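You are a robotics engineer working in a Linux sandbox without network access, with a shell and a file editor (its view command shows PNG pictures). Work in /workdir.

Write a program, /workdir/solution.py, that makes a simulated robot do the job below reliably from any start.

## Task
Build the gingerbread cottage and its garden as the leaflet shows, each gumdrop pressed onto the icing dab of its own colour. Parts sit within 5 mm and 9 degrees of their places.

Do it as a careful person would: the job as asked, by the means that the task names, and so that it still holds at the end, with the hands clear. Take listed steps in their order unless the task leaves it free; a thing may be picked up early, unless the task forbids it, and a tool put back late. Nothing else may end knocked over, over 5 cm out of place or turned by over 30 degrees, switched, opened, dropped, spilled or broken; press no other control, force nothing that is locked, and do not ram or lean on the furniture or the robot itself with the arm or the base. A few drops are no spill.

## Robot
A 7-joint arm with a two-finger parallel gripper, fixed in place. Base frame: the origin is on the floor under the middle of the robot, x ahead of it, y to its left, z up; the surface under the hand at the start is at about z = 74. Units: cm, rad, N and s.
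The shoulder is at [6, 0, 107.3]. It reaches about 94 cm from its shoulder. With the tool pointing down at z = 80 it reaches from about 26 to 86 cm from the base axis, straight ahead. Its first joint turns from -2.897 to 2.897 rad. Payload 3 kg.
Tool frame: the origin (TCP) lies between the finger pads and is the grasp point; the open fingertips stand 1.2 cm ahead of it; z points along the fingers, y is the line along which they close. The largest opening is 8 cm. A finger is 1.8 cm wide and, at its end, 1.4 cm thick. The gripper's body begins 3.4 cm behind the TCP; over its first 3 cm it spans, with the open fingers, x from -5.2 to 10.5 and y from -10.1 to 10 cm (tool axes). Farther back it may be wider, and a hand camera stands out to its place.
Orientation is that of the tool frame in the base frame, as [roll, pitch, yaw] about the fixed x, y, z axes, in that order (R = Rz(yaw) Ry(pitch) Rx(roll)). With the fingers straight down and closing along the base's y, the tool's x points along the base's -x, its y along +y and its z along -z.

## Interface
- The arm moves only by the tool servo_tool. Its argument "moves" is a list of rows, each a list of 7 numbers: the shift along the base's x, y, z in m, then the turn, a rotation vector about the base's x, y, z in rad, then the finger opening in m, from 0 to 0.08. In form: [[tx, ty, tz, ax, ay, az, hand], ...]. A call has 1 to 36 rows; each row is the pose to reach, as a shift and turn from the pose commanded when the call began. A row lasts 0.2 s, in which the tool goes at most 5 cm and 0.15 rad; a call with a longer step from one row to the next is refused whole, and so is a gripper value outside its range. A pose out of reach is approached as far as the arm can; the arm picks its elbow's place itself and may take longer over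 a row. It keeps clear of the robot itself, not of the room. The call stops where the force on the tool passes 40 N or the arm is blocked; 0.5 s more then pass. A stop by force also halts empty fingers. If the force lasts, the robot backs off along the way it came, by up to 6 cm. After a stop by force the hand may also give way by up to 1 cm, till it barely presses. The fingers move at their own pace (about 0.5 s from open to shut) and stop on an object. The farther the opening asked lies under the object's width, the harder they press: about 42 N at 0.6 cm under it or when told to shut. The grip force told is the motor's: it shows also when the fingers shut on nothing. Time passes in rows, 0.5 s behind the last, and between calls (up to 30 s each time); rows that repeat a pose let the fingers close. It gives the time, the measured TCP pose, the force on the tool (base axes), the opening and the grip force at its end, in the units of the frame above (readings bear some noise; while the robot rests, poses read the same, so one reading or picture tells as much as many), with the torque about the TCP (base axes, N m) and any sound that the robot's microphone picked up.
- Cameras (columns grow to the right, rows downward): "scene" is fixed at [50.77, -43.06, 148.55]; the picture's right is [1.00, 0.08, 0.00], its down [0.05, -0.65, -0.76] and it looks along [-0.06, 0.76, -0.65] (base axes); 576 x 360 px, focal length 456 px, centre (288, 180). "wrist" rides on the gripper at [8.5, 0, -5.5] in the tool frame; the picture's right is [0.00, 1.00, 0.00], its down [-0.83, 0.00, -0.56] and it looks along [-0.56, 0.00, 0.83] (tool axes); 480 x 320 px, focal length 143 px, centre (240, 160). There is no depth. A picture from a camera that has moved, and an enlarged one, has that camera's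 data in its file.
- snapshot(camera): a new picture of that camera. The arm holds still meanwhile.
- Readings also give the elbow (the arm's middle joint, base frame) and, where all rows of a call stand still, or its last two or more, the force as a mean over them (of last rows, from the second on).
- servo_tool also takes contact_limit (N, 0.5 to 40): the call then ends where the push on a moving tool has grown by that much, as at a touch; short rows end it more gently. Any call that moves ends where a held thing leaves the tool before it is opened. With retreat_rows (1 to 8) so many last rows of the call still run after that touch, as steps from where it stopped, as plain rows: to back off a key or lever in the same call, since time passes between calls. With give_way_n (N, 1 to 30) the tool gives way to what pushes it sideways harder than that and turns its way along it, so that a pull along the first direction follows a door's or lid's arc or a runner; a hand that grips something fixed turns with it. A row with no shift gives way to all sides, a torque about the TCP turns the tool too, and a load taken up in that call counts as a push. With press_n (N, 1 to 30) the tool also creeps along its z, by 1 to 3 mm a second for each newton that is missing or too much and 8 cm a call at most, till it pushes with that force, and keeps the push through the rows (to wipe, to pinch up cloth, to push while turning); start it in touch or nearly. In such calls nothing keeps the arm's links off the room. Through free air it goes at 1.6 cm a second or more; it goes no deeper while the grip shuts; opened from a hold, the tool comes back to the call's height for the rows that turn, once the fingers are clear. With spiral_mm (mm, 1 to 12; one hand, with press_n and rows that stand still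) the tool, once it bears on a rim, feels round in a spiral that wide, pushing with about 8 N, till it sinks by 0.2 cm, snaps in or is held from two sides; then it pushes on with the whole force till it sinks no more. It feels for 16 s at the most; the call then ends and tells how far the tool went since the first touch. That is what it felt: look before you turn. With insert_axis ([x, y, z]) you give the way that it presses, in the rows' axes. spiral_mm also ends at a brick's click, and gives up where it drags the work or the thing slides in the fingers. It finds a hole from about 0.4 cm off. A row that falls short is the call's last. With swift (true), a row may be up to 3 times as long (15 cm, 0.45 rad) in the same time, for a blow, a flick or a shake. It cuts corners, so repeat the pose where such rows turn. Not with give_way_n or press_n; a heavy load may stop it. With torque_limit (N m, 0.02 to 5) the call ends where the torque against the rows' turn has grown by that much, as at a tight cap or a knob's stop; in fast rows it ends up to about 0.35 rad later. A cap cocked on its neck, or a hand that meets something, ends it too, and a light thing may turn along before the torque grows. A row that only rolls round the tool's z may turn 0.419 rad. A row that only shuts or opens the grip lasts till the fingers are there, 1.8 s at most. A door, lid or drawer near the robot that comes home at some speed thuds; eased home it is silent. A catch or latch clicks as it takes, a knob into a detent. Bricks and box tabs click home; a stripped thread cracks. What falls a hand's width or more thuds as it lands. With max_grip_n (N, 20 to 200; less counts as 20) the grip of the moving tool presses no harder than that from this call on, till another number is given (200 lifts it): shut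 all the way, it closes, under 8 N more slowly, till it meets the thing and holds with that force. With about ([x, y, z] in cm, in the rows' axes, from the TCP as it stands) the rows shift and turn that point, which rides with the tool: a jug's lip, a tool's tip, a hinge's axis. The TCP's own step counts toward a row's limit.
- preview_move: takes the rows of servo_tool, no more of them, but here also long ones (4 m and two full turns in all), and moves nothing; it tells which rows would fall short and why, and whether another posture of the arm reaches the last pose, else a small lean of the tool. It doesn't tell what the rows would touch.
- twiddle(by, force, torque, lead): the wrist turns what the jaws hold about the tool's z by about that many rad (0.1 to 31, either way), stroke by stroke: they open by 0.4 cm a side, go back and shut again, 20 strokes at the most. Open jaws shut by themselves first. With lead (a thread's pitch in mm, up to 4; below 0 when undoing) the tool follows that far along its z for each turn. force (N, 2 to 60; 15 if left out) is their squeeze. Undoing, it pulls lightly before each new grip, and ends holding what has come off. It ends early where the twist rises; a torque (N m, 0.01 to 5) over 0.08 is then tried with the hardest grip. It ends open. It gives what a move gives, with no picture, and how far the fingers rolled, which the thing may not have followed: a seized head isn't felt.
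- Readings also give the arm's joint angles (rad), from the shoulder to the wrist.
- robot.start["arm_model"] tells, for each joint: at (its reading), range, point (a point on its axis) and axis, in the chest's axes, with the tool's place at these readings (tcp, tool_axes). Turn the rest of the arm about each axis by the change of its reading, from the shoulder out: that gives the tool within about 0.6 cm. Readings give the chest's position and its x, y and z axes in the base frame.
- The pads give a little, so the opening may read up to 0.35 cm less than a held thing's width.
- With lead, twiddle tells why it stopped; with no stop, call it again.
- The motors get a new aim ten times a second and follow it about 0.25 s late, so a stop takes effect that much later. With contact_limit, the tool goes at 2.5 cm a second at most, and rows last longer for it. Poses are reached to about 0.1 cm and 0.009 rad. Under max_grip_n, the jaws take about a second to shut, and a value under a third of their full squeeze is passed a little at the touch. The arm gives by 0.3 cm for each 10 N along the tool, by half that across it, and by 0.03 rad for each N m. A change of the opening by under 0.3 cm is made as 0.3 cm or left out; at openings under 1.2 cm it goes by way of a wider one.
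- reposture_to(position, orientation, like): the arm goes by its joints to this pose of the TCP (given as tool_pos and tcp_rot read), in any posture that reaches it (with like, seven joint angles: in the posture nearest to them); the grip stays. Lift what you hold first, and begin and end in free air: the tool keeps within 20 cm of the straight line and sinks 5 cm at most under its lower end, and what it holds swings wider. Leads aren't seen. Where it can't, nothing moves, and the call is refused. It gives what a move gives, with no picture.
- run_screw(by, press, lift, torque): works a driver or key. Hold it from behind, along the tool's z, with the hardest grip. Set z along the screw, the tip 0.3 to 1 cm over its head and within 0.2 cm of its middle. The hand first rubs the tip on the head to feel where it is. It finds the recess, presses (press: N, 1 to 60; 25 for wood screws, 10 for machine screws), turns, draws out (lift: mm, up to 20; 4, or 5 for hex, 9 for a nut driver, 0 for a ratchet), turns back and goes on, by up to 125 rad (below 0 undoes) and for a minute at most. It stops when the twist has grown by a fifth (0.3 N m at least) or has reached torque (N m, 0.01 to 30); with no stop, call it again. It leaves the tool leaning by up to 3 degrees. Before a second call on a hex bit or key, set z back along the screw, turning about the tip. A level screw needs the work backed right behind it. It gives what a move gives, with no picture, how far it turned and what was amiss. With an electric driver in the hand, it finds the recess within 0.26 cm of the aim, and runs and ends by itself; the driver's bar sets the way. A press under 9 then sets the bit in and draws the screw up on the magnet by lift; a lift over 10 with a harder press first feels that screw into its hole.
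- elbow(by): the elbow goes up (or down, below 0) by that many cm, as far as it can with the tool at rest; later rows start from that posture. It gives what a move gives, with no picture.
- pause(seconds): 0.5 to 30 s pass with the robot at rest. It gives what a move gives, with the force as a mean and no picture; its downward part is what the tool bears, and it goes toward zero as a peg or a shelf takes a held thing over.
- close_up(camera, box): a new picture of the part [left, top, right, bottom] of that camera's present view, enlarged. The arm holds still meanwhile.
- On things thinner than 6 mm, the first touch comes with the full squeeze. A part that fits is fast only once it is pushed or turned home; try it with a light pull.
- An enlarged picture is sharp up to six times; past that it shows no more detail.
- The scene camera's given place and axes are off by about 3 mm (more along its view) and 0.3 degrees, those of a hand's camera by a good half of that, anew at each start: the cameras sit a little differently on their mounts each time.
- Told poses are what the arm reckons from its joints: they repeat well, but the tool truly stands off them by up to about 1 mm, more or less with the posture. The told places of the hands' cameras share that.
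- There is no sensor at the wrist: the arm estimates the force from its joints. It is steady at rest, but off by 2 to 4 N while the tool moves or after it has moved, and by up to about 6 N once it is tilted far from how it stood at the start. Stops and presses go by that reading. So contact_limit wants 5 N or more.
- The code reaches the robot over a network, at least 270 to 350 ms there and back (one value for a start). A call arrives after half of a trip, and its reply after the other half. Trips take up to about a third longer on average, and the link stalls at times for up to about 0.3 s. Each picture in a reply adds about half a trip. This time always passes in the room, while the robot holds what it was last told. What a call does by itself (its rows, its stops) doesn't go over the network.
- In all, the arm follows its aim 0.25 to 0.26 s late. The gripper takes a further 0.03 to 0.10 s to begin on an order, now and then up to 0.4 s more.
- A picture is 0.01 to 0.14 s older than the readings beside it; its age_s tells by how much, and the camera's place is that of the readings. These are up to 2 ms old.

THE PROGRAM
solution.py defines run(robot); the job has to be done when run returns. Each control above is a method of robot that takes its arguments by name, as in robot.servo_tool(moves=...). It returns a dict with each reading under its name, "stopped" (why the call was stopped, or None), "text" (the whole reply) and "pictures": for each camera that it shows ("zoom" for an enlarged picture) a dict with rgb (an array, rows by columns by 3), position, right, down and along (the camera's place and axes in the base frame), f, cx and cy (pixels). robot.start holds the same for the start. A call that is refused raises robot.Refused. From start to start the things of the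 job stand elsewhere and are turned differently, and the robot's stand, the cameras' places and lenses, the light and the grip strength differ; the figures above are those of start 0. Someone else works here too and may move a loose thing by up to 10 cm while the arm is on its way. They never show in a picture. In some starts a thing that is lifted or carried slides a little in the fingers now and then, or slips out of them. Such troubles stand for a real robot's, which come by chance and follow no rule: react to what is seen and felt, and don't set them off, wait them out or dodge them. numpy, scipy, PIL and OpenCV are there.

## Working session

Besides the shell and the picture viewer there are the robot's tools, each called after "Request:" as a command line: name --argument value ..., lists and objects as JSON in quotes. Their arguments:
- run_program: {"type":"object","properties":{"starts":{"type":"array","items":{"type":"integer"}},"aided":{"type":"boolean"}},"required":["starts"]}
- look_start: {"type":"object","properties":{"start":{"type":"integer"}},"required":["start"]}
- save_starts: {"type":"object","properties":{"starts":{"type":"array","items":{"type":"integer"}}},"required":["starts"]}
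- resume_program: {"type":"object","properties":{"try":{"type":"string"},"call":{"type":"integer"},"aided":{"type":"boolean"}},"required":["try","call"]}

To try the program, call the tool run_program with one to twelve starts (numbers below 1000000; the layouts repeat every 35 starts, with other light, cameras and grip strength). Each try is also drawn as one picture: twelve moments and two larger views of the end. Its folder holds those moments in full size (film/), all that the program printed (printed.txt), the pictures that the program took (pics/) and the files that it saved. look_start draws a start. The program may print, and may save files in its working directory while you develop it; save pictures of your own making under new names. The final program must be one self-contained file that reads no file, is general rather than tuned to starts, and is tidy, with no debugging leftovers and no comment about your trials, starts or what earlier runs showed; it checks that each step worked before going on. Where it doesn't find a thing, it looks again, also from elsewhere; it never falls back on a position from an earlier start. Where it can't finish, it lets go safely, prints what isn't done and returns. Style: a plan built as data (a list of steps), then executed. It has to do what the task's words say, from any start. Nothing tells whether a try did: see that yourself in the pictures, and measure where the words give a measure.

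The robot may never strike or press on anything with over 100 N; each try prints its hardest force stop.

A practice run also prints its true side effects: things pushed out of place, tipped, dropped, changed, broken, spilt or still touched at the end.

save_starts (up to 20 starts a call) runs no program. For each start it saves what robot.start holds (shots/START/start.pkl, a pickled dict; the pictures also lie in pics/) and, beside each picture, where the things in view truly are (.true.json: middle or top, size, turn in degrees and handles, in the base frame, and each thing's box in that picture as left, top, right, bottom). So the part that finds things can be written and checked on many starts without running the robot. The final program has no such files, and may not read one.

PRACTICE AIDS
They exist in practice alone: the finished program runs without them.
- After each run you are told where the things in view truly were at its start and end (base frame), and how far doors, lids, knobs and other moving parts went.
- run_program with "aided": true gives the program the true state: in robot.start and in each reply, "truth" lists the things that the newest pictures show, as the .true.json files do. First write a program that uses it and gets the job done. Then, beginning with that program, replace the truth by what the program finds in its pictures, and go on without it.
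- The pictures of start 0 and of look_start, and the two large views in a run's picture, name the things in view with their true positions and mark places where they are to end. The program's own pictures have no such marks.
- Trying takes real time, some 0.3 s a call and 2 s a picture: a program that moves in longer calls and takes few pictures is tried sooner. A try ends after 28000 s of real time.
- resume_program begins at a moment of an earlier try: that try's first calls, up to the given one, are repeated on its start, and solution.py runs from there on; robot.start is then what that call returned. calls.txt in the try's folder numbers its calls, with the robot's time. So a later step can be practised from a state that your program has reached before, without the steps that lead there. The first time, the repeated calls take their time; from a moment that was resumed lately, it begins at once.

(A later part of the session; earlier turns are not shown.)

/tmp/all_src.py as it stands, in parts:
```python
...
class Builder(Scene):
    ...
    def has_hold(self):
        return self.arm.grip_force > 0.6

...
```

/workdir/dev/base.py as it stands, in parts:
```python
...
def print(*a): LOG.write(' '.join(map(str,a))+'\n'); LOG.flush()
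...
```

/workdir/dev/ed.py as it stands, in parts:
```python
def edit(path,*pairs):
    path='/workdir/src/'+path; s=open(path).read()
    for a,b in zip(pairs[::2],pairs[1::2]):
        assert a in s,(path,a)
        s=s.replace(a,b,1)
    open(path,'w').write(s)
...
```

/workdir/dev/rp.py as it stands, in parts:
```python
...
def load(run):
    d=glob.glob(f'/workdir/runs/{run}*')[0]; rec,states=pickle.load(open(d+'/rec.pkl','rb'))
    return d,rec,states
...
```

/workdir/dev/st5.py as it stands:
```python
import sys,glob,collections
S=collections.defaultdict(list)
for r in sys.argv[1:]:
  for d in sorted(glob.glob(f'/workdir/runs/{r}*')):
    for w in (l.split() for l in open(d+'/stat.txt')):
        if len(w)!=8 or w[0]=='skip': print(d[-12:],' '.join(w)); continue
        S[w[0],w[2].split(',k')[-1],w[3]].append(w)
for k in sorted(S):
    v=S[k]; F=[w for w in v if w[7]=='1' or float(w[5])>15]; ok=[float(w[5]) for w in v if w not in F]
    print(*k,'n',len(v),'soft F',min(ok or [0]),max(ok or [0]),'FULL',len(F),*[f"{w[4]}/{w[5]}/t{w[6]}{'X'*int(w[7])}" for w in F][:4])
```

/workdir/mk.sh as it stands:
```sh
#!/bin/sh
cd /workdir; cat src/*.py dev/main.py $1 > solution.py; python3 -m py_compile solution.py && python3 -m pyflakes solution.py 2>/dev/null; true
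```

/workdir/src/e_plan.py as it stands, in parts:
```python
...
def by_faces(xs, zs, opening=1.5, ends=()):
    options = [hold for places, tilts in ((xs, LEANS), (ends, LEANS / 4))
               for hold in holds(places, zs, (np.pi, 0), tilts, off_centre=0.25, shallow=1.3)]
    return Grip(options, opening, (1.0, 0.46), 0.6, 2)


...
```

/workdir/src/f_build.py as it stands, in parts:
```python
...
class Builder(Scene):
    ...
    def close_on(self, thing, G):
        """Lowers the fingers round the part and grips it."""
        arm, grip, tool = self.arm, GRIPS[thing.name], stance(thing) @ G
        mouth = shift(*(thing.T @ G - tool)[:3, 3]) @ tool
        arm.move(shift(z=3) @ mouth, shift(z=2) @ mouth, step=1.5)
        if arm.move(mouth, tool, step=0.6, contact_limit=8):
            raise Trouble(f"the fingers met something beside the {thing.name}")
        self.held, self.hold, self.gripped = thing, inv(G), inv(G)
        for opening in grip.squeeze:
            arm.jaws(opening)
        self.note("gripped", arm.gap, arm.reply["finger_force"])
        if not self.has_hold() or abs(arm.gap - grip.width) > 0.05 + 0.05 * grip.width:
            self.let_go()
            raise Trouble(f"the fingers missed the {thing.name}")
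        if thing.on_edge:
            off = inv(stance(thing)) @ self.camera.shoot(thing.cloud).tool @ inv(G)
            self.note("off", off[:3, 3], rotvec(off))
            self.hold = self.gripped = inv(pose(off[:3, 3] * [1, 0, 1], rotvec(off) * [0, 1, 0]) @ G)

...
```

```bash
cd /workdir && cat dev/x_touch.py | head -40; cat dev/r1.py | head -20; cat dev/h3.py; cat dev/ed.py; python3 dev/st5.py 110
```

```text
SEQS=[[(0.6,0,20)]*5,[(0.6,0,200)]*3,[(0.6,0.15,20)]*5]
def _run(robot):
    b=Builder(robot); arm=b.arm; tr=robot.start['truth']
    arm.jaws(0.); print('shut',arm.grip_force)
    k=0
    for name,z in (('doorway gable',8.7),('window gable',8.7),('side wall',6.35),('forked',7.2),('pointed',8.2),('red gingerbread door',4.75)):
      for t in [t for t in tr if name in t['name']]:
        T=shift(*t['centre'][:2],74.8)@rot(z=np.radians(t['yaw']))
        opts=[T@shift(0,0,z)@hand_down(h,tl)@shift(z=-.3) for tl in (0,0.15,-.15,.3,-.3) for h in (0,np.pi)]
        opts=[o for o in opts if not b.strain(o)]
        if not opts or 'door' in name and 'gable' not in name: continue
        tool=opts[0]
        arm.move(shift(z=max(0,100-arm.aim[2,3]))@arm.aim); up=shift(z=100-tool[2,3])@tool
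        arm.follow(arm.arc(arm.aim,up,arm.solve(up),0)); arm.jaws(1.5); arm.move(shift(z=3.5)@tool); arm.heard=''
        print(name,end=': ')
        for n,v in enumerate(SEQS[k%3]):
            arm.jaws(0.); arm.jaws(1.5); arm.move(shift(z=2)@tool,step=1.5); arm.move(tool,step=.6)
            g0=arm.jaws(v[0]); f0=arm.grip_force
            if 'crash' in arm.heard: print('BROKE at touch',end=' '); break
            t0=arm.reply['clock']; arm.opening=v[1]; arm.follow([arm.aim],max_grip_n=v[2]); print(f"{v[1:]}:{g0:.2f}/{f0:.0f}>{arm.gap:.2f}/{arm.grip_force:.0f}/{arm.reply['clock']-t0:.1f}",end=' ')
            if 'crash' in arm.heard: print('BROKE',end=' '); break
            arm.opening=1.5; arm.follow([arm.aim],max_grip_n=200); arm.move(shift(z=3.5)@tool,step=1.5)
        print(); k+=1
        arm.opening=1.8; arm.follow([arm.aim],max_grip_n=200); arm.move(shift(z=4)@tool,step=1.5)
def run(robot):
    a=A(robot)
    S=robot.start['pictures']['scene']
    T=robot.start['truth']
    def sz(P,rad):
        q=np.array([S['right'],S['down'],S['along']])@(np.array(P)-S['position']); u=S['cx']+S['f']*q[0]/q[2]; v=S['cy']+S['f']*q[1]/q[2]; h=S['f']*rad/q[2]
        return robot.close_up(camera='scene',box=[max(0,u-1.6*h),max(0,v-h),min(576,u+1.6*h),min(360,v+h)])
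    log=[]
    for name,dz in (('doorway',.6),('side wall',.2),('forked',.4),('pointed',1.0),('door',.3),('fence',.2)):
        t=[t for t in T if name in t['name'] and (name!='door' or 'red' in t['name'])]
        t=min(t,key=lambda t:abs(t['centre'][1]))
        R=orient(np.radians(t['yaw'])); g=np.array(t['centre']); g[2]=t['foot_top_z'][1]-dz
        a.move([g[0],g[1],98],R,gap=2.2)
        a.zoom(t['centre'],7)
        a.move(g+[0,0,3],R); a.move(g+[0,0,3],R)
        a.move(g,R,contact_limit=8)
        a.move(g,R,gap=0,max_grip_n=20); a.move(g,R)
        pg=a.pose()
        a.move(g+[0,0,4],R,v=1)
        robot.snapshot(camera='wrist')
import pickle,glob,sys,collections,numpy as np
S=collections.defaultdict(list)
for d in sorted(glob.glob('/workdir/runs/*')):
    try: rec,_=pickle.load(open(d+'/rec.pkl','rb'))
    except Exception: continue
    prev=None;mg=None;heard=False
    for n,(k,kw,r) in enumerate(rec):
        if 'max_grip_n' in kw: mg=kw['max_grip_n']
        if k=='servo_tool':
            a=round(kw['moves'][-1][6]*100,3)
            if prev and a<prev[0]-.01 and a<2.0 and prev[0]<3.5 and (r['finger_force']>.6 or 'crash' in r['text']) and len(kw['moves'])<=3:
                S[(mg if mg!=200 else None) or 0,round(prev[0],2),a].append((r['finger_gap'],r['finger_force'],'crash' in r['text'],r['clock']-prev[1]))
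            prev=(a,r['clock'])
for k in sorted(S):
    v=np.array(S[k]); ok=v[v[:,2]==0]
    if len(v)>=4 and k[2]>0 or k[0]:
        print(k,len(v),'X',int(v[:,2].sum()),*(('gap',np.percentile(ok[:,0],[5,50,95]).round(2),'F',np.percentile(ok[:,1],[5,50,95,100]).round(0),'t',np.percentile(ok[:,3],[5,50,95]).round(1)) if len(ok) else ()),'| Fx',np.percentile(v[v[:,2]==1,1],[10,50,90]).round(0) if v[:,2].any() else '')

def edit(path,*pairs):
    path='/workdir/src/'+path; s=open(path).read()
    for a,b in zip(pairs[::2],pairs[1::2]):
        assert a in s,(path,a)
        s=s.replace(a,b,1)
    open(path,'w').write(s)
def between(path,a,b,new):
    path='/workdir/src/'+path; s=open(path).read(); i=s.index(a); j=s.index(b,i); open(path,'w').write(s[:i]+new+s[j:])
A,B,C,D,E,F='a_core.py b_shapes.py c_view.py d_scene.py e_plan.py f_build.py'.split()
110_start176 before z7.25,k0,a.40
110_start176 skip wall the big rack isn't in sight
110_start176 skip forked tree the fingers missed the forked tree
fence 0,a.40 0.99 n 21 soft F 4.6 7.6 FULL 1 0.52/19.7/t1.4X
fence 0,a.43 0.99 n 21 soft F 4.2 5.2 FULL 0
fence 0,a.43,b9 0.99 n 21 soft F 4.1 5.2 FULL 0
wall 0,a.40 0.93 n 8 soft F 3.0 4.3 FULL 0
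wall 0,a.40 0.96 n 4 soft F 5.2 5.7 FULL 0
wall 0,a.40 0.99 n 3 soft F 4.2 4.8 FULL 0
wall 0,a.40,b9 0.93 n 11 soft F 2.9 6.2 FULL 2 0.41/0.1/t1.5X 0.52/23.8/t1.6
wall 0,a.40,b9 0.96 n 4 soft F 3.1 5.5 FULL 0
wall 0,a.40,b9 0.99 n 2 soft F 3.6 4.8 FULL 0
wall 0,a.43 0.9 n 1 soft F 0 0 FULL 1 0.41/0.1/t1.2X
wall 0,a.43 0.93 n 10 soft F 2.7 4.5 FULL 0
wall 0,a.43 0.96 n 3 soft F 4.3 5.2 FULL 0
wall 0,a.43 1.04 n 2 soft F 4.0 4.6 FULL 0
wall 0,a.46 0.93 n 6 soft F 2.6 3.1 FULL 4 0.49/23.8/t1.6 0.49/23.3/t1.4 0.49/22.9/t1.7 0.49/23.9/t1.4
wall 0,a.46 0.96 n 5 soft F 3.4 4.8 FULL 3 0.49/24.3/t1.5 0.49/23.5/t1.5 0.49/23.8/t1.6
wall 0,a.46 0.99 n 3 soft F 4.0 4.3 FULL 0
wall 0,a.46 1.04 n 1 soft F 0 0 FULL 1 0.49/22.9/t1.1
wall 0,a.46,b9 0.93 n 11 soft F 2.6 3.6 FULL 2 0.49/23.7/t1.6 0.49/22.5/t1.5
wall 0,a.46,b9 0.99 n 4 soft F 4.2 4.8 FULL 0
```

```bash
cd /workdir && cat > /tmp/q.py <<'E'
import pickle,glob,sys,collections,numpy as np
S=collections.Counter()
for r in sys.argv[1:]:
  for d in sorted(glob.glob(f'/workdir/runs/{r}*')):
    rec,_=pickle.load(open(d+'/rec.pkl','rb'))
    for n,(k,kw,rp) in enumerate(rec):
        if k=='servo_tool' and abs(kw['moves'][-1][6]-.01)<1e-6 and rec[n+1][0]=='servo_tool':
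            nx=rec[n+1][2]
            S[rp['finger_gap'],round(rec[n+1][1]['moves'][-1][6]*100,3),'crash' in nx['text'],nx['finger_force']>14]+=1
for k in sorted(S): print(k,S[k])
E
python3 /tmp/q.py 068 077 103
cd dev && python3 - <<'E'
from ed import *
edit(E,"(1.0, 0.46)","(1.0, 0.43)")
edit(F,"        if not self.has_hold() or abs(arm.gap - grip.width) > 0.05 + 0.05 * grip.width:","        if \"crash\" in arm.heard or not self.has_hold() or abs(arm.gap - grip.width) > 0.05 + 0.05 * grip.width:")
E
cd .. && ./mk.sh
```

```text
(0.99, 0.46, False, False) 142
(0.99, 0.46, True, True) 3
(1.0, 0.46, False, False) 21
(1.01, 0.46, False, False) 61
(1.01, 0.46, True, False) 1
```

```bash
cd /workdir && cat > /tmp/x.py <<'E'
REPS=10
VARIANTS={'fence':['x.75,z3,t.45,k0,a.43','x.75,z3,t.45,k2,a.43','x0,z3,t.3,k2,a.43','x1.5,z3,t-.3,k2,a.43'],'wall':['z6.35,k2,a.43'],'window gable':['z8.7,k2,a.43'],'forked tree':['z7.2,k2,a.43'],'door':['z4.7,k2,a.43']}
E
./mk.sh "dev/x_fence.py /tmp/x.py"; cat dev/ls.sh
```

```text
for d in runs/$1*; do echo "== $d"; awk '{n=split($3,a,"k.,"); printf "%s%s %s>%s F%s t%s%s | ", ($2==0?"\n"$1": ":""),a[n],$4,$5,$6,$7,($8==1?" XXX":""); if (NR%6==0) print ""}' $d/stat.txt | sed 's/\b0\././g' | head -${2:-12}; echo; done
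```

Request:
run_program --starts '[174,176,169]' --aided true

```text
start 174: the program ran to its end; ended at 1436 s after 859 calls; force stops 0; side effects: none; picture: runs/111_start174/film.png
truly, at the start (base frame, cm): iced cake board middle [39.9, 38.8, 75.1], turned -131.0 degrees; gingerbread side wall middle [29.7, 62.1, 78.2], turned 58.0 degrees; doorway gable middle [23.2, 66.1, 79.7], turned 58.0 degrees; gingerbread roof panel middle [14.5, 50.3, 75.0], turned -84.0 degrees; gingerbread fence middle [67.0, 32.0, 76.9], turned 52.0 degrees; gingerbread side wall middle [32.9, 60.1, 78.2], turned 58.0 degrees; window gable middle [26.5, 64.1, 79.7], turned 58.0 degrees; gingerbread roof panel middle [10.3, 75.9, 75.0], turned 150.0 degrees; gingerbread fence middle [69.8, 29.8, 76.9], turned 52.0 degrees; forked tree half middle [78.3, 23.2, 78.8], turned 52.0 degrees; pointed tree half middle [75.5, 25.4, 79.1], turned 52.0 degrees; red gingerbread door middle [72.6, 27.6, 77.3], turned 52.0 degrees; wafer roll middle [72.1, 6.7, 74.7], turned -45.0 degrees; red gumdrop middle [63.1, 38.9, 75.0], turned 96.0 degrees; yellow gumdrop middle [49.1, 24.3, 75.2], turned 162.0 degrees; green gumdrop middle [52.6, 13.3, 75.0], turned 136.0 degrees
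truly, at the end (base frame, cm): iced cake board middle [39.9, 38.8, 75.1], turned -131.0 degrees; gingerbread side wall middle [29.7, 62.1, 78.2], turned 58.0 degrees; doorway gable middle [23.2, 66.1, 79.7], turned 58.0 degrees; gingerbread roof panel middle [14.5, 50.3, 75.0], turned -84.0 degrees; gingerbread fence middle [66.8, 32.0, 76.9], turned 52.0 degrees; gingerbread side wall middle [32.9, 60.1, 78.2], turned 58.0 degrees; window gable middle [26.4, 64.1, 79.7], turned 58.0 degrees; gingerbread roof panel middle [10.3, 75.9, 75.0], turned 150.0 degrees; gingerbread fence middle [69.7, 29.9, 76.9], turned 52.0 degrees; forked tree half middle [38.6, 36.9, 80.0], turned 53.0 degrees; pointed tree half middle [45.2, 44.7, 80.3], turned 50.0 degrees; wafer roll middle [72.1, 6.7, 74.7], turned -45.0 degrees; red gumdrop middle [63.1, 38.9, 75.0], turned 96.0 degrees; purple gumdrop middle [68.7, 11.4, 75.0], turned -22.0 degrees; narrow slotted block middle [72.5, 27.7, 75.0], turned -38.0 degrees; blue sweet tile middle [58.6, 20.3, 74.5], turned -45.0 degrees

start 176: the program ran to its end; ended at 336 s after 186 calls; force stops 0; side effects: gb gable1 broken; picture: runs/111_start176/film.png
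truly, at the start (base frame, cm): iced cake board middle [43.9, 35.8, 75.1], turned -44.0 degrees; gingerbread side wall middle [25.5, 57.0, 78.2], turned 28.0 degrees; doorway gable middle [21.9, 63.7, 79.7], turned 28.0 degrees; gingerbread roof panel middle [14.3, 45.2, 75.0], turned 66.0 degrees; gingerbread fence middle [63.3, 28.0, 76.9], turned 40.0 degrees; gingerbread side wall middle [27.3, 53.7, 78.2], turned 28.0 degrees; window gable middle [23.7, 60.3, 79.7], turned 28.0 degrees; gingerbread roof panel middle [6.8, 67.4, 75.0], turned 138.0 degrees; gingerbread fence middle [65.6, 25.3, 76.9], turned 40.0 degrees; forked tree half middle [72.6, 17.0, 78.8], turned 40.0 degrees; pointed tree half middle [70.3, 19.8, 79.1], turned 40.0 degrees; red gingerbread door middle [67.9, 22.5, 77.3], turned 40.0 degrees; wafer roll middle [87.9, 15.0, 74.7], turned 24.0 degrees; red gumdrop middle [38.1, 14.2, 75.0], turned 81.0 degrees; yellow gumdrop middle [50.2, 8.4, 75.5], turned 123.0 degrees; green gumdrop middle [67.8, 9.4, 75.0], turned 149.0 degrees
truly, at the end (base frame, cm): iced cake board middle [43.9, 35.8, 75.1], turned -44.0 degrees; gingerbread side wall middle [25.5, 57.0, 78.2], turned 29.0 degrees; doorway gable middle [21.9, 63.7, 79.7], turned 28.0 degrees; gingerbread roof panel middle [14.3, 45.2, 75.0], turned 66.0 degrees; gingerbread fence middle [63.3, 28.0, 76.9], turned 40.0 degrees; gingerbread side wall middle [27.3, 53.7, 78.2], turned 28.0 degrees; window gable middle [4.0, -2025.9, -5995.1], turned 28.0 degrees; gingerbread roof panel middle [6.8, 67.4, 75.0], turned 138.0 degrees; gingerbread fence middle [65.6, 25.3, 76.9], turned 40.0 degrees; forked tree half middle [72.6, 17.0, 78.8], turned 40.0 degrees; pointed tree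 half middle [70.3, 19.7, 79.1], turned 40.0 degrees; red gingerbread door middle [67.9, 22.5, 77.3], turned 40.0 degrees; wafer roll middle [87.9, 15.0, 74.7], turned 24.0 degrees; green gumdrop middle [67.8, 9.4, 75.0], turned 149.0 degrees; purple gumdrop middle [29.7, 27.2, 75.0], turned -100.0 degrees; narrow slotted block middle [67.9, 22.5, 75.0], turned -50.0 degrees

start 169: the program ran to its end; ended at 274 s after 133 calls; force stops 0; side effects: gb wall1 broken; picture: runs/111_start169/film.png
truly, at the start (base frame, cm): iced cake board middle [42.7, 39.1, 75.1], turned -46.0 degrees; gingerbread side wall middle [34.2, 66.9, 78.2], turned 62.0 degrees; doorway gable middle [27.5, 70.5, 79.7], turned 62.0 degrees; gingerbread roof panel middle [21.5, 50.8, 75.0], turned 50.0 degrees; gingerbread fence middle [67.0, 31.6, 76.9], turned 41.0 degrees; gingerbread side wall middle [37.6, 65.1, 78.2], turned 62.0 degrees; window gable middle [30.9, 68.7, 79.7], turned 62.0 degrees; gingerbread roof panel middle [8.6, 60.7, 75.0], turned -85.0 degrees; gingerbread fence middle [69.3, 28.8, 76.9], turned 41.0 degrees; forked tree half middle [76.3, 20.6, 78.8], turned 41.0 degrees; pointed tree half middle [74.0, 23.4, 79.1], turned 41.0 degrees; red gingerbread door middle [71.7, 26.1, 77.3], turned 41.0 degrees; wafer roll middle [60.0, 3.0, 74.7], turned 44.0 degrees; red gumdrop middle [36.7, 23.0, 75.0], turned 171.0 degrees; yellow gumdrop middle [58.0, 23.4, 75.3], turned 86.0 degrees; green gumdrop middle [62.3, 41.0, 75.0], turned -10.0 degrees
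truly, at the end (base frame, cm): iced cake board middle [42.7, 39.1, 75.1], turned -46.0 degrees; gingerbread side wall middle [34.3, 66.9, 78.2], turned 62.0 degrees; doorway gable middle [27.6, 70.5, 79.7], turned 62.0 degrees; gingerbread roof panel middle [21.5, 50.8, 75.0], turned 50.0 degrees; gingerbread fence middle [67.0, 31.6, 76.9], turned 41.0 degrees; gingerbread side wall middle [78.1, -1951.8, -5996.6], turned 62.0 degrees; window gable middle [30.7, 68.9, 79.7], turned 62.0 degrees; gingerbread roof panel middle [8.6, 60.7, 75.0], turned -85.0 degrees; gingerbread fence middle [69.3, 28.8, 76.9], turned 41.0 degrees; forked tree half middle [76.3, 20.6, 78.8], turned 41.0 degrees; pointed tree half middle [74.1, 23.3, 79.1], turned 41.0 degrees; red gingerbread door middle [71.7, 26.1, 77.3], turned 41.0 degrees; wafer roll middle [60.0, 3.0, 74.7], turned 44.0 degrees; red gumdrop middle [36.7, 23.0, 75.0], turned 171.0 degrees; yellow gumdrop middle [58.0, 23.4, 75.3], turned 86.0 degrees; green gumdrop middle [62.3, 41.0, 75.0], turned -10.0 degrees
```

```bash
cd /workdir && python3 dev/st5.py 111; tail -3 runs/111_start176/stat.txt;  tail -3 runs/111_start169/stat.txt; cat runs/111_start169/stat.txt | head; cut -d' ' -f1 runs/111_start174/stat.txt | uniq -c
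```

```text
111_start169 before z6.35,k2,a.43
111_start169 skip wall the big rack isn't in sight
111_start169 skip window gable the big rack isn't in sight
111_start169 skip pointed tree the fingers missed the pointed tree
111_start176 skip pointed tree the fingers missed the pointed tree
door 2,a.43 0.99 n 10 soft F 6.8 7.9 FULL 0
fence 0,a.43 0.99 n 20 soft F 7.7 8.8 FULL 0
fence 2,a.43 0.99 n 60 soft F 7.4 8.7 FULL 0
forked 2,a.43 0.99 n 10 soft F 7.3 8.4 FULL 0
wall 2,a.43 0.99 n 40 soft F 3.9 7.9 FULL 0
wall 2,a.43 1.01 n 6 soft F 4.3 5.0 FULL 0
window 2,a.43 0.99 n 11 soft F 7.7 8.6 FULL 1 0.41/0.0/t1.2X
wall 9 z6.35,k2,a.43 0.99 0.58 4.5 1.2 0
window 0 z8.7,k2,a.43 0.99 0.41 0.0 1.2 1
skip pointed tree the fingers missed the pointed tree
skip wall the big rack isn't in sight
skip window gable the big rack isn't in sight
skip pointed tree the fingers missed the pointed tree
wall 0 z6.35,k2,a.43 1.01 0.59 4.9 1.3 0
wall 1 z6.35,k2,a.43 1.01 0.59 4.3 1.3 0
wall 2 z6.35,k2,a.43 1.01 0.59 4.6 1.3 0
wall 3 z6.35,k2,a.43 1.01 0.59 5.0 1.3 0
wall 4 z6.35,k2,a.43 1.01 0.59 4.3 1.0 0
wall 5 z6.35,k2,a.43 1.01 0.59 4.5 1.3 0
before z6.35,k2,a.43
skip wall the big rack isn't in sight
skip window gable the big rack isn't in sight
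skip pointed tree the fingers missed the pointed tree
     20 wall
     10 window
     10 forked
     10 door
     80 fence
```

```bash
cd /workdir && cat > /tmp/q2.py <<'E'
import pickle,glob,sys,numpy as np
d=glob.glob(f'/workdir/runs/{sys.argv[1]}')[0]
rec,_=pickle.load(open(d+'/rec.pkl','rb'))
N=[n for n,(k,kw,r) in enumerate(rec) if 'crash' in r.get('text','')][0]
for n in range(N-int(sys.argv[2]),N+1):
    k,kw,r=rec[n]
    print(n,k,len(kw.get('moves',[])),np.round(kw['moves'][-1][6]*100,2) if 'moves' in kw else '',r['clock'],r['tool_pos'],r['tcp_rot'],r['contact_force'],r['finger_gap'],r['finger_force'],'CRASH'*('crash' in r['text']))
for n in range(N-12,N+1):
    for t in rec[n][2].get('truth',[]) or []:
        if sys.argv[3] in t['name']: print(n,{k:v for k,v in t.items() if k not in('box',)})
E
python3 /tmp/q2.py 111_start176 9 window | cut -c1-330; grep -n "" runs/111_start176/log.txt | sed -n '/window/,+3p' | head; python3 /tmp/q2.py 111_start169 6 xx
```

```text
163 servo_tool 13 1.5 295.5 [23.69, 60.3, 87.33] [3.14, -0.002, -2.639] [-0.3, -0.6, 1.0] 1.51 0.1 
21:164 refit window gable 1.0 [0.052 0.088 -0.0] [0.01 -0.0 -0.001]
22:172 SOUND heard: crash
23:176 spot small rack 0.65 [0.0 0.25 0.0]
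24:176 refit small rack 0.942 [-0.102 0.09 0.004] [0.0 0.0 0.007]
62 servo_tool 7 1.5 119.9 [37.58, 65.27, 81.4] [-3.142, 0.002, -2.063] [-1.4, 1.4, 0.6] 1.5 0.1 
63 servo_tool 4 1.5 121.6 [37.58, 65.26, 81.4] [-3.142, 0.002, -2.063] [-1.5, 1.6, 0.4] 1.5 0.1 
64 servo_tool 1 1.0 122.6 [37.58, 65.26, 81.4] [-3.142, 0.002, -2.063] [-1.3, 1.7, 0.4] 1.01 0.1 
65 servo_tool 1 0.43 123.9 [37.58, 65.26, 81.4] [-3.142, 0.002, -2.063] [-1.4, 1.3, 0.4] 0.59 4.5 
66 servo_tool 6 1.5 126.1 [37.57, 65.22, 87.43] [-3.14, 0.002, -2.063] [-1.7, -0.7, -1.3] 1.5 0.0 
67 servo_tool 1 0.0 127.3 [37.57, 65.23, 87.42] [-3.14, 0.0, -2.063] [-1.6, -0.5, -1.3] 0.0 18.4 
68 servo_tool 7 1.5 129.8 [37.63, 65.2, 81.35] [-3.142, 0.0, -2.065] [-2.7, 0.7, 3.4] 1.5 0.1 CRASHTraceback (most recent call last):
  File "/tmp/q2.py", line 7, in <module>
    print(n,k,len(kw.get('moves',[])),np.round(kw['moves'][-1][6]*100,2) if 'moves' in kw else '',r['clock'],r['tool_pos'],r['tcp_rot'],r['contact_force'],r['finger_gap'],r['finger_force'],'CRASH'*('crash' in r['text']))
                                                                                                  ~^^^^^^^^^
KeyError: 'clock'
```

```bash
cd /workdir && sed -i "s/    k,kw,r=rec\[n\]$/    k,kw,r=rec[n]\n    if 'clock' not in r: continue/" /tmp/q2.py && python3 /tmp/q2.py 111_start176 9 window | cut -c1-330
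```

```text
163 servo_tool 13 1.5 295.5 [23.69, 60.3, 87.33] [3.14, -0.002, -2.639] [-0.3, -0.6, 1.0] 1.51 0.1 
165 servo_tool 2 1.5 297.3 [23.74, 60.18, 85.77] [3.14, -0.002, -2.647] [0.7, 1.0, 2.2] 1.51 0.1 
166 servo_tool 4 1.5 299.0 [23.74, 60.16, 83.76] [3.14, -0.002, -2.647] [-1.1, -1.3, 2.3] 1.51 0.1 
167 servo_tool 5 1.5 300.8 [23.71, 60.12, 89.8] [3.14, -0.002, -2.647] [-1.1, -1.2, -0.6] 1.51 0.1 
168 servo_tool 1 0.0 302.1 [23.72, 60.14, 89.79] [3.14, -0.002, -2.647] [-1.1, -0.9, -0.7] 0.0 18.4 
169 servo_tool 7 1.5 304.5 [23.76, 60.17, 83.82] [3.14, -0.002, -2.647] [-0.5, 0.3, 0.4] 1.51 0.0 
170 servo_tool 4 1.5 306.1 [23.75, 60.16, 83.83] [3.14, -0.002, -2.647] [-0.5, 0.1, 0.4] 1.51 0.0 
171 servo_tool 1 1.0 307.2 [23.76, 60.16, 83.79] [3.14, -0.002, -2.647] [-0.6, -0.3, 0.8] 0.99 0.0 
172 servo_tool 1 0.43 308.4 [23.76, 60.16, 83.78] [3.14, -0.002, -2.647] [-0.5, -0.4, 0.5] 0.41 0.0 CRASH
160 {'name': 'window gable', 'centre': [23.7, 60.3, 79.7], 'size': [15.6, 0.6, 9.8], 'yaw': 28.0, 'tilt': 0, 'foot_top_z': [74.8, 84.6]}
161 {'name': 'window gable', 'centre': [23.7, 60.3, 79.7], 'size': [15.6, 0.6, 9.8], 'yaw': 28.0, 'tilt': 0, 'foot_top_z': [74.8, 84.6]}
162 {'name': 'window gable', 'centre': [23.7, 60.3, 79.7], 'size': [15.6, 0.6, 9.8], 'yaw': 28.0, 'tilt': 0, 'foot_top_z': [74.8, 84.6]}
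163 {'name': 'window gable', 'centre': [23.7, 60.3, 79.7], 'size': [15.6, 0.6, 9.8], 'yaw': 28.0, 'tilt': 0, 'foot_top_z': [74.8, 84.6]}
164 {'name': 'window gable', 'centre': [23.7, 60.3, 79.7], 'size': [15.6, 0.6, 9.8], 'yaw': 28.0, 'tilt': 0, 'foot_top_z': [74.8, 84.6]}
165 {'name': 'window gable', 'centre': [23.7, 60.3, 79.7], 'size': [15.6, 0.6, 9.8], 'yaw': 28.0, 'tilt': 0, 'foot_top_z': [74.8, 84.6]}
166 {'name': 'window gable', 'centre': [23.7, 60.3, 79.7], 'size': [15.6, 0.6, 9.8], 'yaw': 28.0, 'tilt': 0, 'foot_top_z': [74.8, 84.6]}
167 {'name': 'window gable', 'centre': [23.7, 60.3, 79.7], 'size': [15.6, 0.6, 9.8], 'yaw': 28.0, 'tilt': 0, 'foot_top_z': [74.8, 84.6]}
168 {'name': 'window gable', 'centre': [23.7, 60.3, 79.7], 'size': [15.6, 0.6, 9.8], 'yaw': 28.0, 'tilt': 0, 'foot_top_z': [74.8, 84.6]}
169 {'name': 'window gable', 'centre': [23.7, 60.3, 79.7], 'size': [15.6, 0.6, 9.8], 'yaw': 28.0, 'tilt': 0, 'foot_top_z': [74.8, 84.6]}
170 {'name': 'window gable', 'centre': [23.7, 60.3, 79.7], 'size': [15.6, 0.6, 9.8], 'yaw': 28.0, 'tilt': 0, 'foot_top_z': [74.8, 84.6]}
171 {'name': 'window gable', 'centre': [23.7, 60.3, 79.7], 'size': [15.6, 0.6, 9.8], 'yaw': 28.0, 'tilt': 0, 'foot_top_z': [74.8, 84.6]}
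172 {'name': 'window gable', 'centre': [4.0, -2025.9, -5995.1], 'size': [15.6, 0.6, 9.8], 'yaw': 28.0, 'tilt': 1, 'foot_top_z': [-6000.0, -5990.2]}
```

```bash
cd /workdir && timeout 500 python3 dev/h3.py | cut -c1-170
```

```text
(0, 0.6, 0.1) 8 X 0 gap [0. 0. 0.] F [20. 24. 35. 35.] t [1.1 1.2 1.3] | Fx 
(0, 0.6, 0.15) 4 X 0 gap [0. 0. 0.] F [19. 27. 35. 35.] t [1.  1.2 1.3] | Fx 
(0, 0.6, 0.2) 4 X 4 | Fx [ 0.  8. 21.]
(0, 0.6, 0.3) 8 X 8 | Fx [ 0. 14. 28.]
(0, 0.78, 0.44) 27 X 1 gap [0.54 0.6  0.61] F [3. 5. 7. 8.] t [1.2 1.6 1.6] | Fx [0. 0. 0.]
(0, 0.8, 0.46) 27 X 1 gap [0.49 0.6  0.61] F [ 3.  5. 23. 24.] t [1.2 1.5 1.6] | Fx [8. 8. 8.]
(0, 0.84, 0.52) 26 X 4 gap [0.49 0.58 0.61] F [ 2.  3. 23. 24.] t [1.4 1.6 2. ] | Fx [20. 22. 23.]
(0, 0.9, 0.46) 27 X 1 gap [0.49 0.61 0.61] F [ 3.  5. 23. 23.] t [1.1 1.3 1.6] | Fx [0. 0. 0.]
(0, 1.0, 0.35) 22 X 8 gap [0.57 0.57 0.59] F [10. 11. 15. 20.] t [1.  1.2 1.7] | Fx [14. 21. 23.]
(0, 1.0, 0.38) 5 X 0 gap [0.61 0.61 0.61] F [10. 23. 23. 23.] t [1.  1.2 1.7] | Fx 
(0, 1.0, 0.39) 10 X 0 gap [0.58 0.58 0.61] F [4. 4. 5. 5.] t [1.1 1.2 1.3] | Fx 
(0, 1.0, 0.4) 58 X 2 gap [0.55 0.58 0.61] F [ 3.  5.  8. 24.] t [1.1 1.3 1.9] | Fx [ 2. 10. 18.]
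(0, 1.0, 0.42) 15 X 2 gap [0.58 0.58 0.61] F [4. 4. 5. 5.] t [1.  1.2 1.3] | Fx [23. 27. 32.]
(0, 1.0, 0.43) 220 X 2 gap [0.58 0.61 0.61] F [4. 8. 9. 9.] t [1.  1.2 1.7] | Fx [0. 0. 0.]
(0, 1.0, 0.44) 15 X 0 gap [0.6  0.6  0.61] F [ 5.  6. 14. 14.] t [1.1 1.2 1.3] | Fx 
(0, 1.0, 0.46) 1246 X 37 gap [0.58 0.6  0.61] F [ 4.  7.  9. 24.] t [1.  1.2 1.4] | Fx [ 4. 20. 37.]
(0, 1.0, 0.48) 9 X 0 gap [0.58 0.58 0.6 ] F [4. 5. 5. 5.] t [1.1 1.2 1.3] | Fx 
(0, 1.0, 0.485) 44 X 9 gap [0.59 0.6  0.61] F [4. 5. 8. 9.] t [1.2 1.4 1.6] | Fx [ 0.  0. 21.]
(0, 1.0, 0.49) 17 X 0 gap [0.58 0.58 0.59] F [4. 5. 5. 5.] t [1.2 1.2 1.3] | Fx 
(0, 1.0, 0.5) 6 X 0 gap [0.61 0.61 0.61] F [3. 4. 6. 6.] t [1.  1.2 1.5] | Fx 
(0, 1.0, 0.54) 10 X 2 gap [0.58 0.58 0.58] F [4. 4. 5. 5.] t [1.2 1.2 1.4] | Fx [ 2.  9. 16.]
(0, 1.0, 0.56) 29 X 6 gap [0.58 0.59 0.6 ] F [1. 2. 5. 5.] t [1.2 1.4 5.9] | Fx [ 9. 19. 25.]
(0, 1.1, 0.46) 15 X 0 gap [0.59 0.6  0.61] F [5. 6. 8. 8.] t [1.1 1.2 1.4] | Fx 
(0, 1.1, 0.48) 125 X 11 gap [0.58 0.59 0.6 ] F [ 6.  6.  8. 10.] t [1.  1.2 1.4] | Fx [ 5. 20. 35.]
(0, 1.1, 0.5) 5 X 0 gap [0.61 0.61 0.61] F [5. 5. 5. 5.] t [1.1 1.2 1.4] | Fx 
(0, 1.2, 0.46) 23 X 1 gap [0.59 0.6  0.6 ] F [6. 8. 9. 9.] t [1.  1.2 1.3] | Fx [38. 38. 38.]
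(0, 1.2, 0.49) 40 X 0 gap [0.61 0.61 0.61] F [5. 5. 6. 6.] t [1.1 1.3 1.4] | Fx 
(0, 1.3, 0.46) 107 X 3 gap [0.54 0.59 0.61] F [ 4.  5. 10. 23.] t [1.  1.2 1.4] | Fx [0. 0. 0.]
(0, 1.4, 0.46) 22 X 0 gap [0.6 0.6 0.6] F [ 5.  8.  9. 10.] t [1.  1.3 1.4] | Fx 
(0, 1.4, 0.49) 38 X 1 gap [0.61 0.61 0.61] F [4. 5. 6. 6.] t [1.2 1.3 1.4] | Fx [0. 0. 0.]
(0, 1.45, 0.46) 20 X 0 gap [0.6 0.6 0.6] F [ 5.  7. 10. 10.] t [1.1 1.3 1.5] | Fx 
(0, 1.5, 0.46) 682 X 23 gap [0.57 0.6  0.61] F [ 4.  6.  9. 18.] t [1.  1.2 1.4] | Fx [ 0.  0. 34.]
(0, 1.5, 0.49) 31 X 1 gap [0.61 0.61 0.61] F [4. 5. 6. 6.] t [1.1 1.3 1.5] | Fx [38. 38. 38.]
(0, 1.5, 0.5) 20 X 0 gap [0.6 0.6 0.6] F [5. 7. 9. 9.] t [1.1 1.3 1.4] | Fx 
(0, 1.5, 0.6) 4 X 0 gap [0.55 0.61 0.61] F [ 1.  1. 18. 21.] t [1.1 1.3 1.3] | Fx 
(0, 1.55, 0.46) 20 X 0 gap [0.6 0.6 0.6] F [ 5.  7.  9. 10.] t [1.1 1.3 1.4] | Fx 
(0, 1.6, 0.46) 62 X 0 gap [0.57 0.6  0.61] F [ 5.  8. 10. 10.] t [1.1 1.2 1.3] | Fx 
(0, 1.6, 0.49) 48 X 1 gap [0.6  0.61 0.61] F [5. 5. 9. 9.] t [1.1 1.3 1.4] | Fx [0. 0. 0.]
(0, 1.8, 0.46) 22 X 2 gap [0.6 0.6 0.6] F [ 5.  7.  9. 10.] t [1.2 1.3 1.4] | Fx [ 2. 12. 21.]
(0, 2.2, 0.46) 20 X 0 gap [0.6 0.6 0.6] F [ 5.  7. 10. 10.] t [1.2 1.3 1.3] | Fx 
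(0, 2.4, 1.2) 60 X 0 gap [1.31 1.33 1.36] F [ 4.  6.  8. 10.] t [1.2 1.3 1.8] | Fx 
(0, 2.5, 1.44) 118 X 0 gap [1.65 1.66 1.68] F [ 5.  9. 14. 18.] t [1.  1.3 1.5] | Fx 
(0, 3.2, 1.75) 177 X 0 gap [1.92 1.95 2.  ] F [ 4. 10. 15. 20.] t [1.1 1.4 1.6] | Fx 
(20, 0.6, 0.0) 2 X 2 | Fx [20. 22. 23.]
(20, 0.6, 0.15) 3 X 2 gap [0.54 0.54 0.54] F [21. 21. 21. 21.] t [1. 1. 1.] | Fx [ 6. 14. 22.]
(20, 1.5, 0.0) 8 X 8 | Fx [14. 21. 26.]
```

```bash
cd /workdir && cat > /tmp/q3.py <<'E'
import pickle,glob,sys,collections,numpy as np
rows=[]
for d in sorted(glob.glob('/workdir/runs/*')):
    try: rec,_=pickle.load(open(d+'/rec.pkl','rb'))
    except Exception: continue
    prev=None;mg=None;last=None;homed=False
    for n,(k,kw,r) in enumerate(rec):
        if 'max_grip_n' in kw: mg=kw['max_grip_n']
        if k=='servo_tool':
            a=round(kw['moves'][-1][6]*100,3)
            if a==0: homed=True
            if a>=5: homed=False
            if prev and .385<a<.51 and prev[0]>.7 and prev[0]<3.5 and (r['finger_force']>.6 or 'crash' in r['text']) and len(kw['moves'])==1 and mg in (None,200):
                p=np.array(r['tool_pos']); first=last is None or np.linalg.norm(p-last)>2.4; last=p
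                rows.append((d.split('/')[-1],n,first,homed,prev[0],prev[2],a,r['finger_gap'],r['finger_force'],'crash' in r['text'],round(r['clock']-prev[1],1),p[2],np.array(r['contact_force'])-prev[3]))
                homed=False
            prev=(a,r['clock'],r['finger_gap'],np.array(r['contact_force']))
pickle.dump(rows,open('/tmp/rows.pkl','wb'))
S=collections.defaultdict(lambda:[0,0,0])
for w in rows:
    key=(w[2],w[3],'1.0' if w[4]==1.0 else 'other'); S[key][0]+=1
    if w[9] or w[8]>14: S[key][1+(w[8]<3)]+=1
for k in sorted(S): print('first,homed,from',k,'n,A,B',S[k])
for w in rows:
    if w[3] and (w[9] or w[8]>14): print(*w[:12],w[12].round(1))
E
python3 /tmp/q3.py
```

```text
first,homed,from (np.False_, False, '1.0') n,A,B [873, 40, 5]
first,homed,from (np.False_, False, 'other') n,A,B [726, 33, 14]
first,homed,from (np.False_, True, '1.0') n,A,B [292, 2, 0]
first,homed,from (np.False_, True, 'other') n,A,B [265, 3, 2]
first,homed,from (np.True_, False, '1.0') n,A,B [15, 1, 0]
first,homed,from (np.True_, False, 'other') n,A,B [18, 0, 4]
first,homed,from (True, True, '1.0') n,A,B [443, 7, 8]
first,homed,from (True, True, 'other') n,A,B [372, 3, 2]
030_start79 26 True True 1.5 1.48 0.46 0.7 17.9 False 1.7 81.82 [-0.2 -1.   0.8]
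042_start119 135 False True 1.5 1.5 0.46 0.4 0.0 True 1.2 83.95 [ 0.1  0.  -0.2]
045_start123 107 True True 1.5 1.5 0.46 0.65 24.0 True 1.5 83.75 [-0.1  1.  -0.8]
047_start115 31 False True 1.8 1.79 0.46 0.62 23.2 True 1.9 83.73 [0. 0. 0.]
047_start119 7 True True 1.5 1.5 0.46 0.61 37.8 True 1.5 83.82 [0.1 0.  0. ]
047_start119 40 False True 1.8 1.8 0.46 0.4 0.0 True 1.2 83.78 [0. 0. 0.]
049_start115 246 False True 1.2 1.2 0.46 0.74 38.1 True 1.2 83.81 [-0.3 -0.3 -0.4]
049_start119 297 False True 1.5 1.5 0.46 0.61 38.4 True 1.0 83.8 [0. 0. 0.]
050_start159 298 True True 1.0 0.99 0.46 0.57 19.4 True 2.0 78.28 [0.1 0.2 0.3]
056_start123 37 False True 1.0 1.0 0.42 0.72 22.2 True 1.8 83.83 [-0.1  0.   0. ]
056_start127 37 False True 1.0 0.99 0.42 0.87 32.6 True 1.8 83.8 [0.1 0.1 0.1]
068_start135 28 True True 1.0 1.01 0.46 0.41 0.0 True 1.2 81.43 [-0.1  0.1  0.3]
077_start146 111 True True 1.0 0.99 0.46 0.65 23.9 True 1.1 83.86 [0.  0.  0.2]
083_start150 91 True True 1.0 0.99 0.485 0.41 0.1 True 1.8 83.73 [ 0.   0.  -0.1]
083_start152 60 True True 1.0 0.99 0.485 0.39 0.2 True 2.0 81.42 [0.1 0.1 0. ]
083_start153 27 True True 1.0 1.01 0.485 0.39 0.1 True 2.0 81.45 [0.1 0.  0. ]
083_start155 27 True True 1.0 1.0 0.485 0.4 0.1 True 1.8 81.41 [0. 0. 0.]
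083_start157 89 True True 1.0 0.99 0.485 0.4 0.1 True 1.5 83.78 [ 0.1  0.1 -0.2]
083_start158 129 True True 1.0 1.01 0.485 0.73 19.9 True 2.2 80.35 [0.1 0.  0. ]
093_start135 428 True True 1.0 1.01 0.46 0.41 0.1 True 1.3 83.8 [0.  0.3 0. ]
093_start135 440 True True 1.5 1.49 0.46 0.41 0.0 True 1.3 81.41 [-0.2 -0.2  0.2]
097_start115 218 True True 1.5 1.5 0.46 0.39 0.1 True 1.3 81.29 [-0.1  0.1  0. ]
103_start168 336 True True 1.0 0.99 0.46 0.69 38.2 True 1.3 78.06 [-0.1  1.2  0.1]
103_start173 311 True True 1.0 0.99 0.46 0.64 22.6 True 1.3 78.06 [0. 0. 0.]
104_start174 118 True True 1.0 0.99 0.46 0.7 36.3 True 1.0 77.98 [-0.9  0.6  1.4]
110_start176 275 True True 1.0 0.99 0.46 0.72 20.4 True 1.2 82.23 [-0.2 -0.2  0.1]
111_start176 172 True True 1.0 0.99 0.43 0.41 0.0 True 1.2 83.78 [ 0.1 -0.1 -0.3]
```

```bash
cd /workdir && for r in 093_start135 097_start115; do echo == $r; grep -n -B1 " 1$" runs/$r/stat.txt | head -8; wc -l < runs/$r/stat.txt; done; for r in "068_start135 wall" "042_start119 gable"; do set -- $r; python3 /tmp/q2.py $1 4 xx | cut -c1-200; grep -B3 crash runs/$1/log.txt | cut -c1-160|head -5; done
```

```text
== 093_start135
90-doorway 89 A 1.01 0.6 5.6 1.0 0
91:window 0 A 1.01 0.41 0.1 1.3 1
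92:wall 0 C 1.49 0.41 0.0 1.3 1
182
== 097_start115
31-doorway 30 o1.5 1.5 0.6 8.8 1.3 0
32:doorway 31 o1.5 1.5 0.81 18.5 1.2 1
--
72-window 39 o1.5 1.47 0.57 9.4 1.3 0
73:wall 0 y.15 1.5 0.39 0.1 1.3 1
74-wall 0 z.9 1.5 0.57 7.4 1.0 0
75:wall 1 z.9 1.47 0.39 0.0 1.5 1
75
25 servo_tool 2 1.5 68.1 [37.29, 55.92, 83.35] [3.14, 0.595, 0.955] [-0.1, 0.4, -1.8] 1.49 0.1 
26 servo_tool 5 1.5 70.0 [37.28, 55.9, 81.41] [3.14, 0.595, 0.955] [-0.2, 0.0, -2.8] 1.49 0.0 
27 servo_tool 1 1.0 71.2 [37.29, 55.9, 81.43] [3.14, 0.595, 0.955] [-0.1, -0.2, -2.9] 1.01 0.0 
28 servo_tool 1 0.46 72.4 [37.28, 55.9, 81.43] [3.14, 0.595, 0.955] [-0.2, -0.1, -2.6] 0.41 0.0 CRASH
19 refit big rack 0.848 [-0.098 -0.034 -0.002] [-0.0 -0.0 0.015]
19 choose wall 0.886 [0.169 -0.0 6.598] -0.565 0.825
24 refit wall 0.96 [-0.119 -0.016 0.003] [-0.003 -0.001 -0.001]
28 SOUND heard: crash
131 servo_tool 21 1.5 281.3 [24.55, 76.81, 87.5] [3.138, -0.14, 0.75] [-0.3, -0.8, -0.2] 1.5 0.1 
133 servo_tool 2 1.5 283.0 [24.62, 76.7, 85.93] [3.14, -0.13, 0.75] [-1.7, 0.7, 0.1] 1.5 0.0 
134 servo_tool 5 1.5 284.8 [24.62, 76.71, 83.95] [3.14, -0.131, 0.75] [-1.3, 0.4, -0.2] 1.5 0.0 
135 servo_tool 1 0.46 286.0 [24.62, 76.71, 83.95] [3.14, -0.131, 0.75] [-1.2, 0.4, -0.4] 0.4 0.0 CRASH
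128 examine 0.945 [-0.019 0.084 -0.001] [-0.007 0.014 0.014]
128 choose window gable 2.041 [-0.045 0.0 8.997] 0.149 0.989
132 refit window gable 0.982 [-0.019 -0.001 -0.0] [0.01 -0.001 -0.011]
135 SOUND heard: crash
```

```bash
cd /workdir && ls -lt --time-style=+%H:%M dev/x_*.py | awk '{print $6,$7}' | tr '\n' ' '; echo; cat dev/x_replay.py dev/x_replay2.py | cut -c1-220; for d in runs/0{69,70,71,72,73,74,78,79,82,85,86,87,88,89,90,91,92}_*; do echo "$d $(head -c 200 $d/printed.txt | tr '\n' '|') $(grep -c crash $d/log.txt)"; done | cut -c1-230
```

```text
20:39 dev/x_fence.py 18:32 dev/x_stat2.py 17:34 dev/x_stat.py 17:26 dev/x_scan.py 16:21 dev/x_touch.py 15:48 dev/x_miss2.py 13:54 dev/x_replay2.py 13:49 dev/x_replay.py 13:39 dev/x_drift.py 12:32 dev/x_whip.py 12:15 dev/x_grip.py 11:50 dev/x_air.py 09:36 dev/x_rack.py 09:22 dev/x_push.py 08:33 dev/x_miss.py 07:27 dev/x_bend2.py 07:25 dev/x_bend.py 05:59 dev/x_press.py 
import sys
from rp import *
run,n,ks=sys.argv[1],int(sys.argv[2]),sys.argv[3]
d,rec,st=load(run)
kw=rec[n][1]
print(np.round(np.array(kw['moves'])*[100,100,100,1,1,1,100],3))
open('/workdir/solution.py','w').write(f'''
import numpy as np
from scipy.spatial.transform import Rotation as R
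ROWS=np.array({kw['moves']})
OPT={ {a:b for a,b in kw.items() if a!='moves'} }
def run(robot):
    base=np.array([0.]*7); k0=0
    for k in {ks}:
        rows=ROWS[k0:k].copy(); rows[:,:3]-=base[:3]; rows[:,3:6]=(R.from_rotvec(rows[:,3:6])*R.from_rotvec(base[3:6]).inv()).as_rotvec()
        a=robot.servo_tool(moves=rows.tolist(),**OPT); base=ROWS[k-1]; k0=k
        print(k,a['tool_pos'],a['tcp_rot'],a['contact_force'],a['ft_torque'],a['finger_gap'],a['finger_force'],'crash' in a['text'],a['stopped'])
        z=robot.close_up(camera='scene',box=[200,110,400,235])
        print([(t['name'],t['centre'],t['yaw'],t.get('tilt')) for t in z.get('truth',[]) if 'door' in t['name'] or 'board' in t['name']])
        if 'crash' in a['text'] or a['stopped']: break
''')
import sys
from rp import *
run,n,sub,upto=sys.argv[1],int(sys.argv[2]),int(sys.argv[3]),int(sys.argv[4])
side=np.array(eval(sys.argv[5])) if len(sys.argv)>5 else np.zeros(3)
d,rec,st=load(run)
kw=rec[n][1]; R=np.array(kw['moves'])[:upto]; R[:,:3]+=side/100
R0=np.r_[[np.r_[np.zeros(6),R[0,6]]],R]; rows=[]
for a,b in zip(R0[:-1],R0[1:]):
    k=sub if len(rows)>3 and np.abs(a-b).max()>1e-6 else 1
    rows+=[a+(b-a)*(i+1)/k for i in range(k)]
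print(len(rows))
open('/workdir/solution.py','w').write(f'''
def run(robot):
    a=robot.servo_tool(moves={np.array(rows).tolist()},contact_limit=9)
    print(a['clock'],a['tool_pos'],a['tcp_rot'],a['contact_force'],a['finger_gap'],a['finger_force'],'crash' in a['text'],a['stopped'])
    z=robot.close_up(camera='scene',box=[200,110,400,235])
    print([(t['centre'],t['yaw'],t.get('tilt')) for t in z.get('truth',[]) if 'door' in t['name'].split()])
''')
runs/069_start135 0.41/0.1 BROKE| 
runs/070_start135 (0, 0, -0.3):0.41/0.1 BROKE| 
runs/071_start135 (0, 0.1, 0):0.60/5.8 (0, 0.1, 0):0.60/5.5 (0, 0.15, 0):0.60/5.6 (0, 0.2, 0):0.60/5.3 (0, 0.05, 0):0.60/5.7 (0, 0.05, 0):0.60/5.2 (0, 0.3, 0):0.60/5.8 (0, -0.1, 0):0.60/5.4 (0, -0.05, 0):0.60/5.9 (0, 0 
runs/072_start135 111 -10 8 -8 -3 -4 5 -8 -2 -12 -6 -2 -9 3 -3 5 4 -2 9 3 7 -4 1 -7 12 -6| 
runs/073_start135 90 -0/-0.043/-0.043 1/0.045/0.045 3/-0.046/0.046 2/0.047/-0.047 4/-0.049/-0.049| 
runs/074_start135 38 1/0.000/0.014/5.0 -1/0.000/0.015/5.5 1/0.000/0.017/5.3 CRASH at down 3/0.000/-0.018/0.0| 
runs/078_start144 empty 0.4:0.59>0.40/1.5 0.4:0.59>0.40/1.3 0.35:0.59>0.40/1.5 0.35:0.59>0.40/1.5 0.3:0.59>0.22/2.0 0.3:0.59>0.34/1.6 0.25:0.59>1.08/1.5 0.25:0.59>1.08/1.5 0.2:0.59>0.19/2.0 0.2:0.59>0.19/1.8 0.15:0.59> 6
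runs/078_start146 empty 0.4:0.61>0.37/1.4 0.4:0.61>0.41/1.3 0.35:0.61>0.41/1.6 0.35:0.61>0.41/1.6 0.3:0.61>0.20/1.9 0.3:0.61>0.37/1.6 0.25:0.61>0.20/2.1 0.25:0.61>0.20/1.9 0.2:0.61>0.14/2.4 0.2:0.61>0.20/2.1 0.15:0.61> 6
runs/079_start146 shut 17.7|doorway gable: (0, 20):0.61/0>0.78/20/1.6 BROKE |window gable: BROKE at touch |side wall: (0.15, 20):0.54/21>0.54/21/1.0 (0.15, 20):0.61/0>0.00/4/1.4 BROKE |side wall: (0, 20):0.61/0>0.54/24 6
runs/082_start146 (0.46,) 0.65 23.8 1.1 CRASH |  
runs/085_start146 V 0 pause:0.99/0.1/3.9 0.46:0.65/24.3/1.5X  
runs/086_start146 V 1 0.46:0.65/24.6/1.1X  
runs/087_start146 V 2 0.47:0.65/23.8/1.1X  
runs/088_start146 V 3 1.5:1.5/0.1/1.1 1.0:0.99/0.1/1.3 0.46:0.65/24.3/1.3X  
runs/089_start146 [0.12]:0.61/4.9/1.1 [-0.12]:0.61/4.7/1.1 [0.04]:0.61/5.0/1.2 [0.04]:0.61/5.6/1.1 [-0.3]:0.61/5.5/1.3 [0.06]:0.61/4.5/1.4 [-0.06]:0.61/5.3/1.3 []:0.75/20.4/1.1X  
runs/090_start146 z-.3: 1 -2 -30 0.65/24X | 
runs/091_start146 c.03: 0 -1 1 0.61/5 |c-.03: 1 -2 -2 0.61/5 |c.03: -1 -2 -2 0.61/5 |c.03: -1 -3 -1 0.61/5 |c.03: -1 -3 -1 0.61/5 |c-.02: 0 -1 2 0.61/5 |c-.02: 0 -1 2 0.61/5 |c-.02: 1 -2 2 0.61/5 |c.02: 0 -1 2 0.61/4 | 
runs/092_start135 c.03: 4 6 0 0.6/6 |c-.03: 2 6 -2 0.62/5 |c.03: 5 7 0 0.6/5 |c.03: 5 7 0 0.6/4 |c.03: 5 7 0 0.6/5 |c-.02: 6 7 0 0.6/5 |c-.02: 6 7 0 0.6/6 |c-.02: 6 7 0 0.6/6 |c.02: 5 8 0 0.6/5 |c.02: 5 8 0 0.6/5 |c.01 grep: runs/069_start135/log.txt: No such file or directory
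grep: runs/070_start135/log.txt: No such file or directory
grep: runs/071_start135/log.txt: No such file or directory
grep: runs/072_start135/log.txt: No such file or directory
grep: runs/073_start135/log.txt: No such file or directory
grep: runs/074_start135/log.txt: No such file or directory
grep: runs/082_start146/log.txt: No such file or directory
grep: runs/085_start146/log.txt: No such file or directory
grep: runs/086_start146/log.txt: No such file or directory
grep: runs/087_start146/log.txt: No such file or directory
grep: runs/088_start146/log.txt: No such file or directory
grep: runs/089_start146/log.txt: No such file or directory
grep: runs/090_start146/log.txt: No such file or directory
grep: runs/091_start146/log.txt: No such file or directory
grep: runs/092_start135/log.txt: No such file or directory
```

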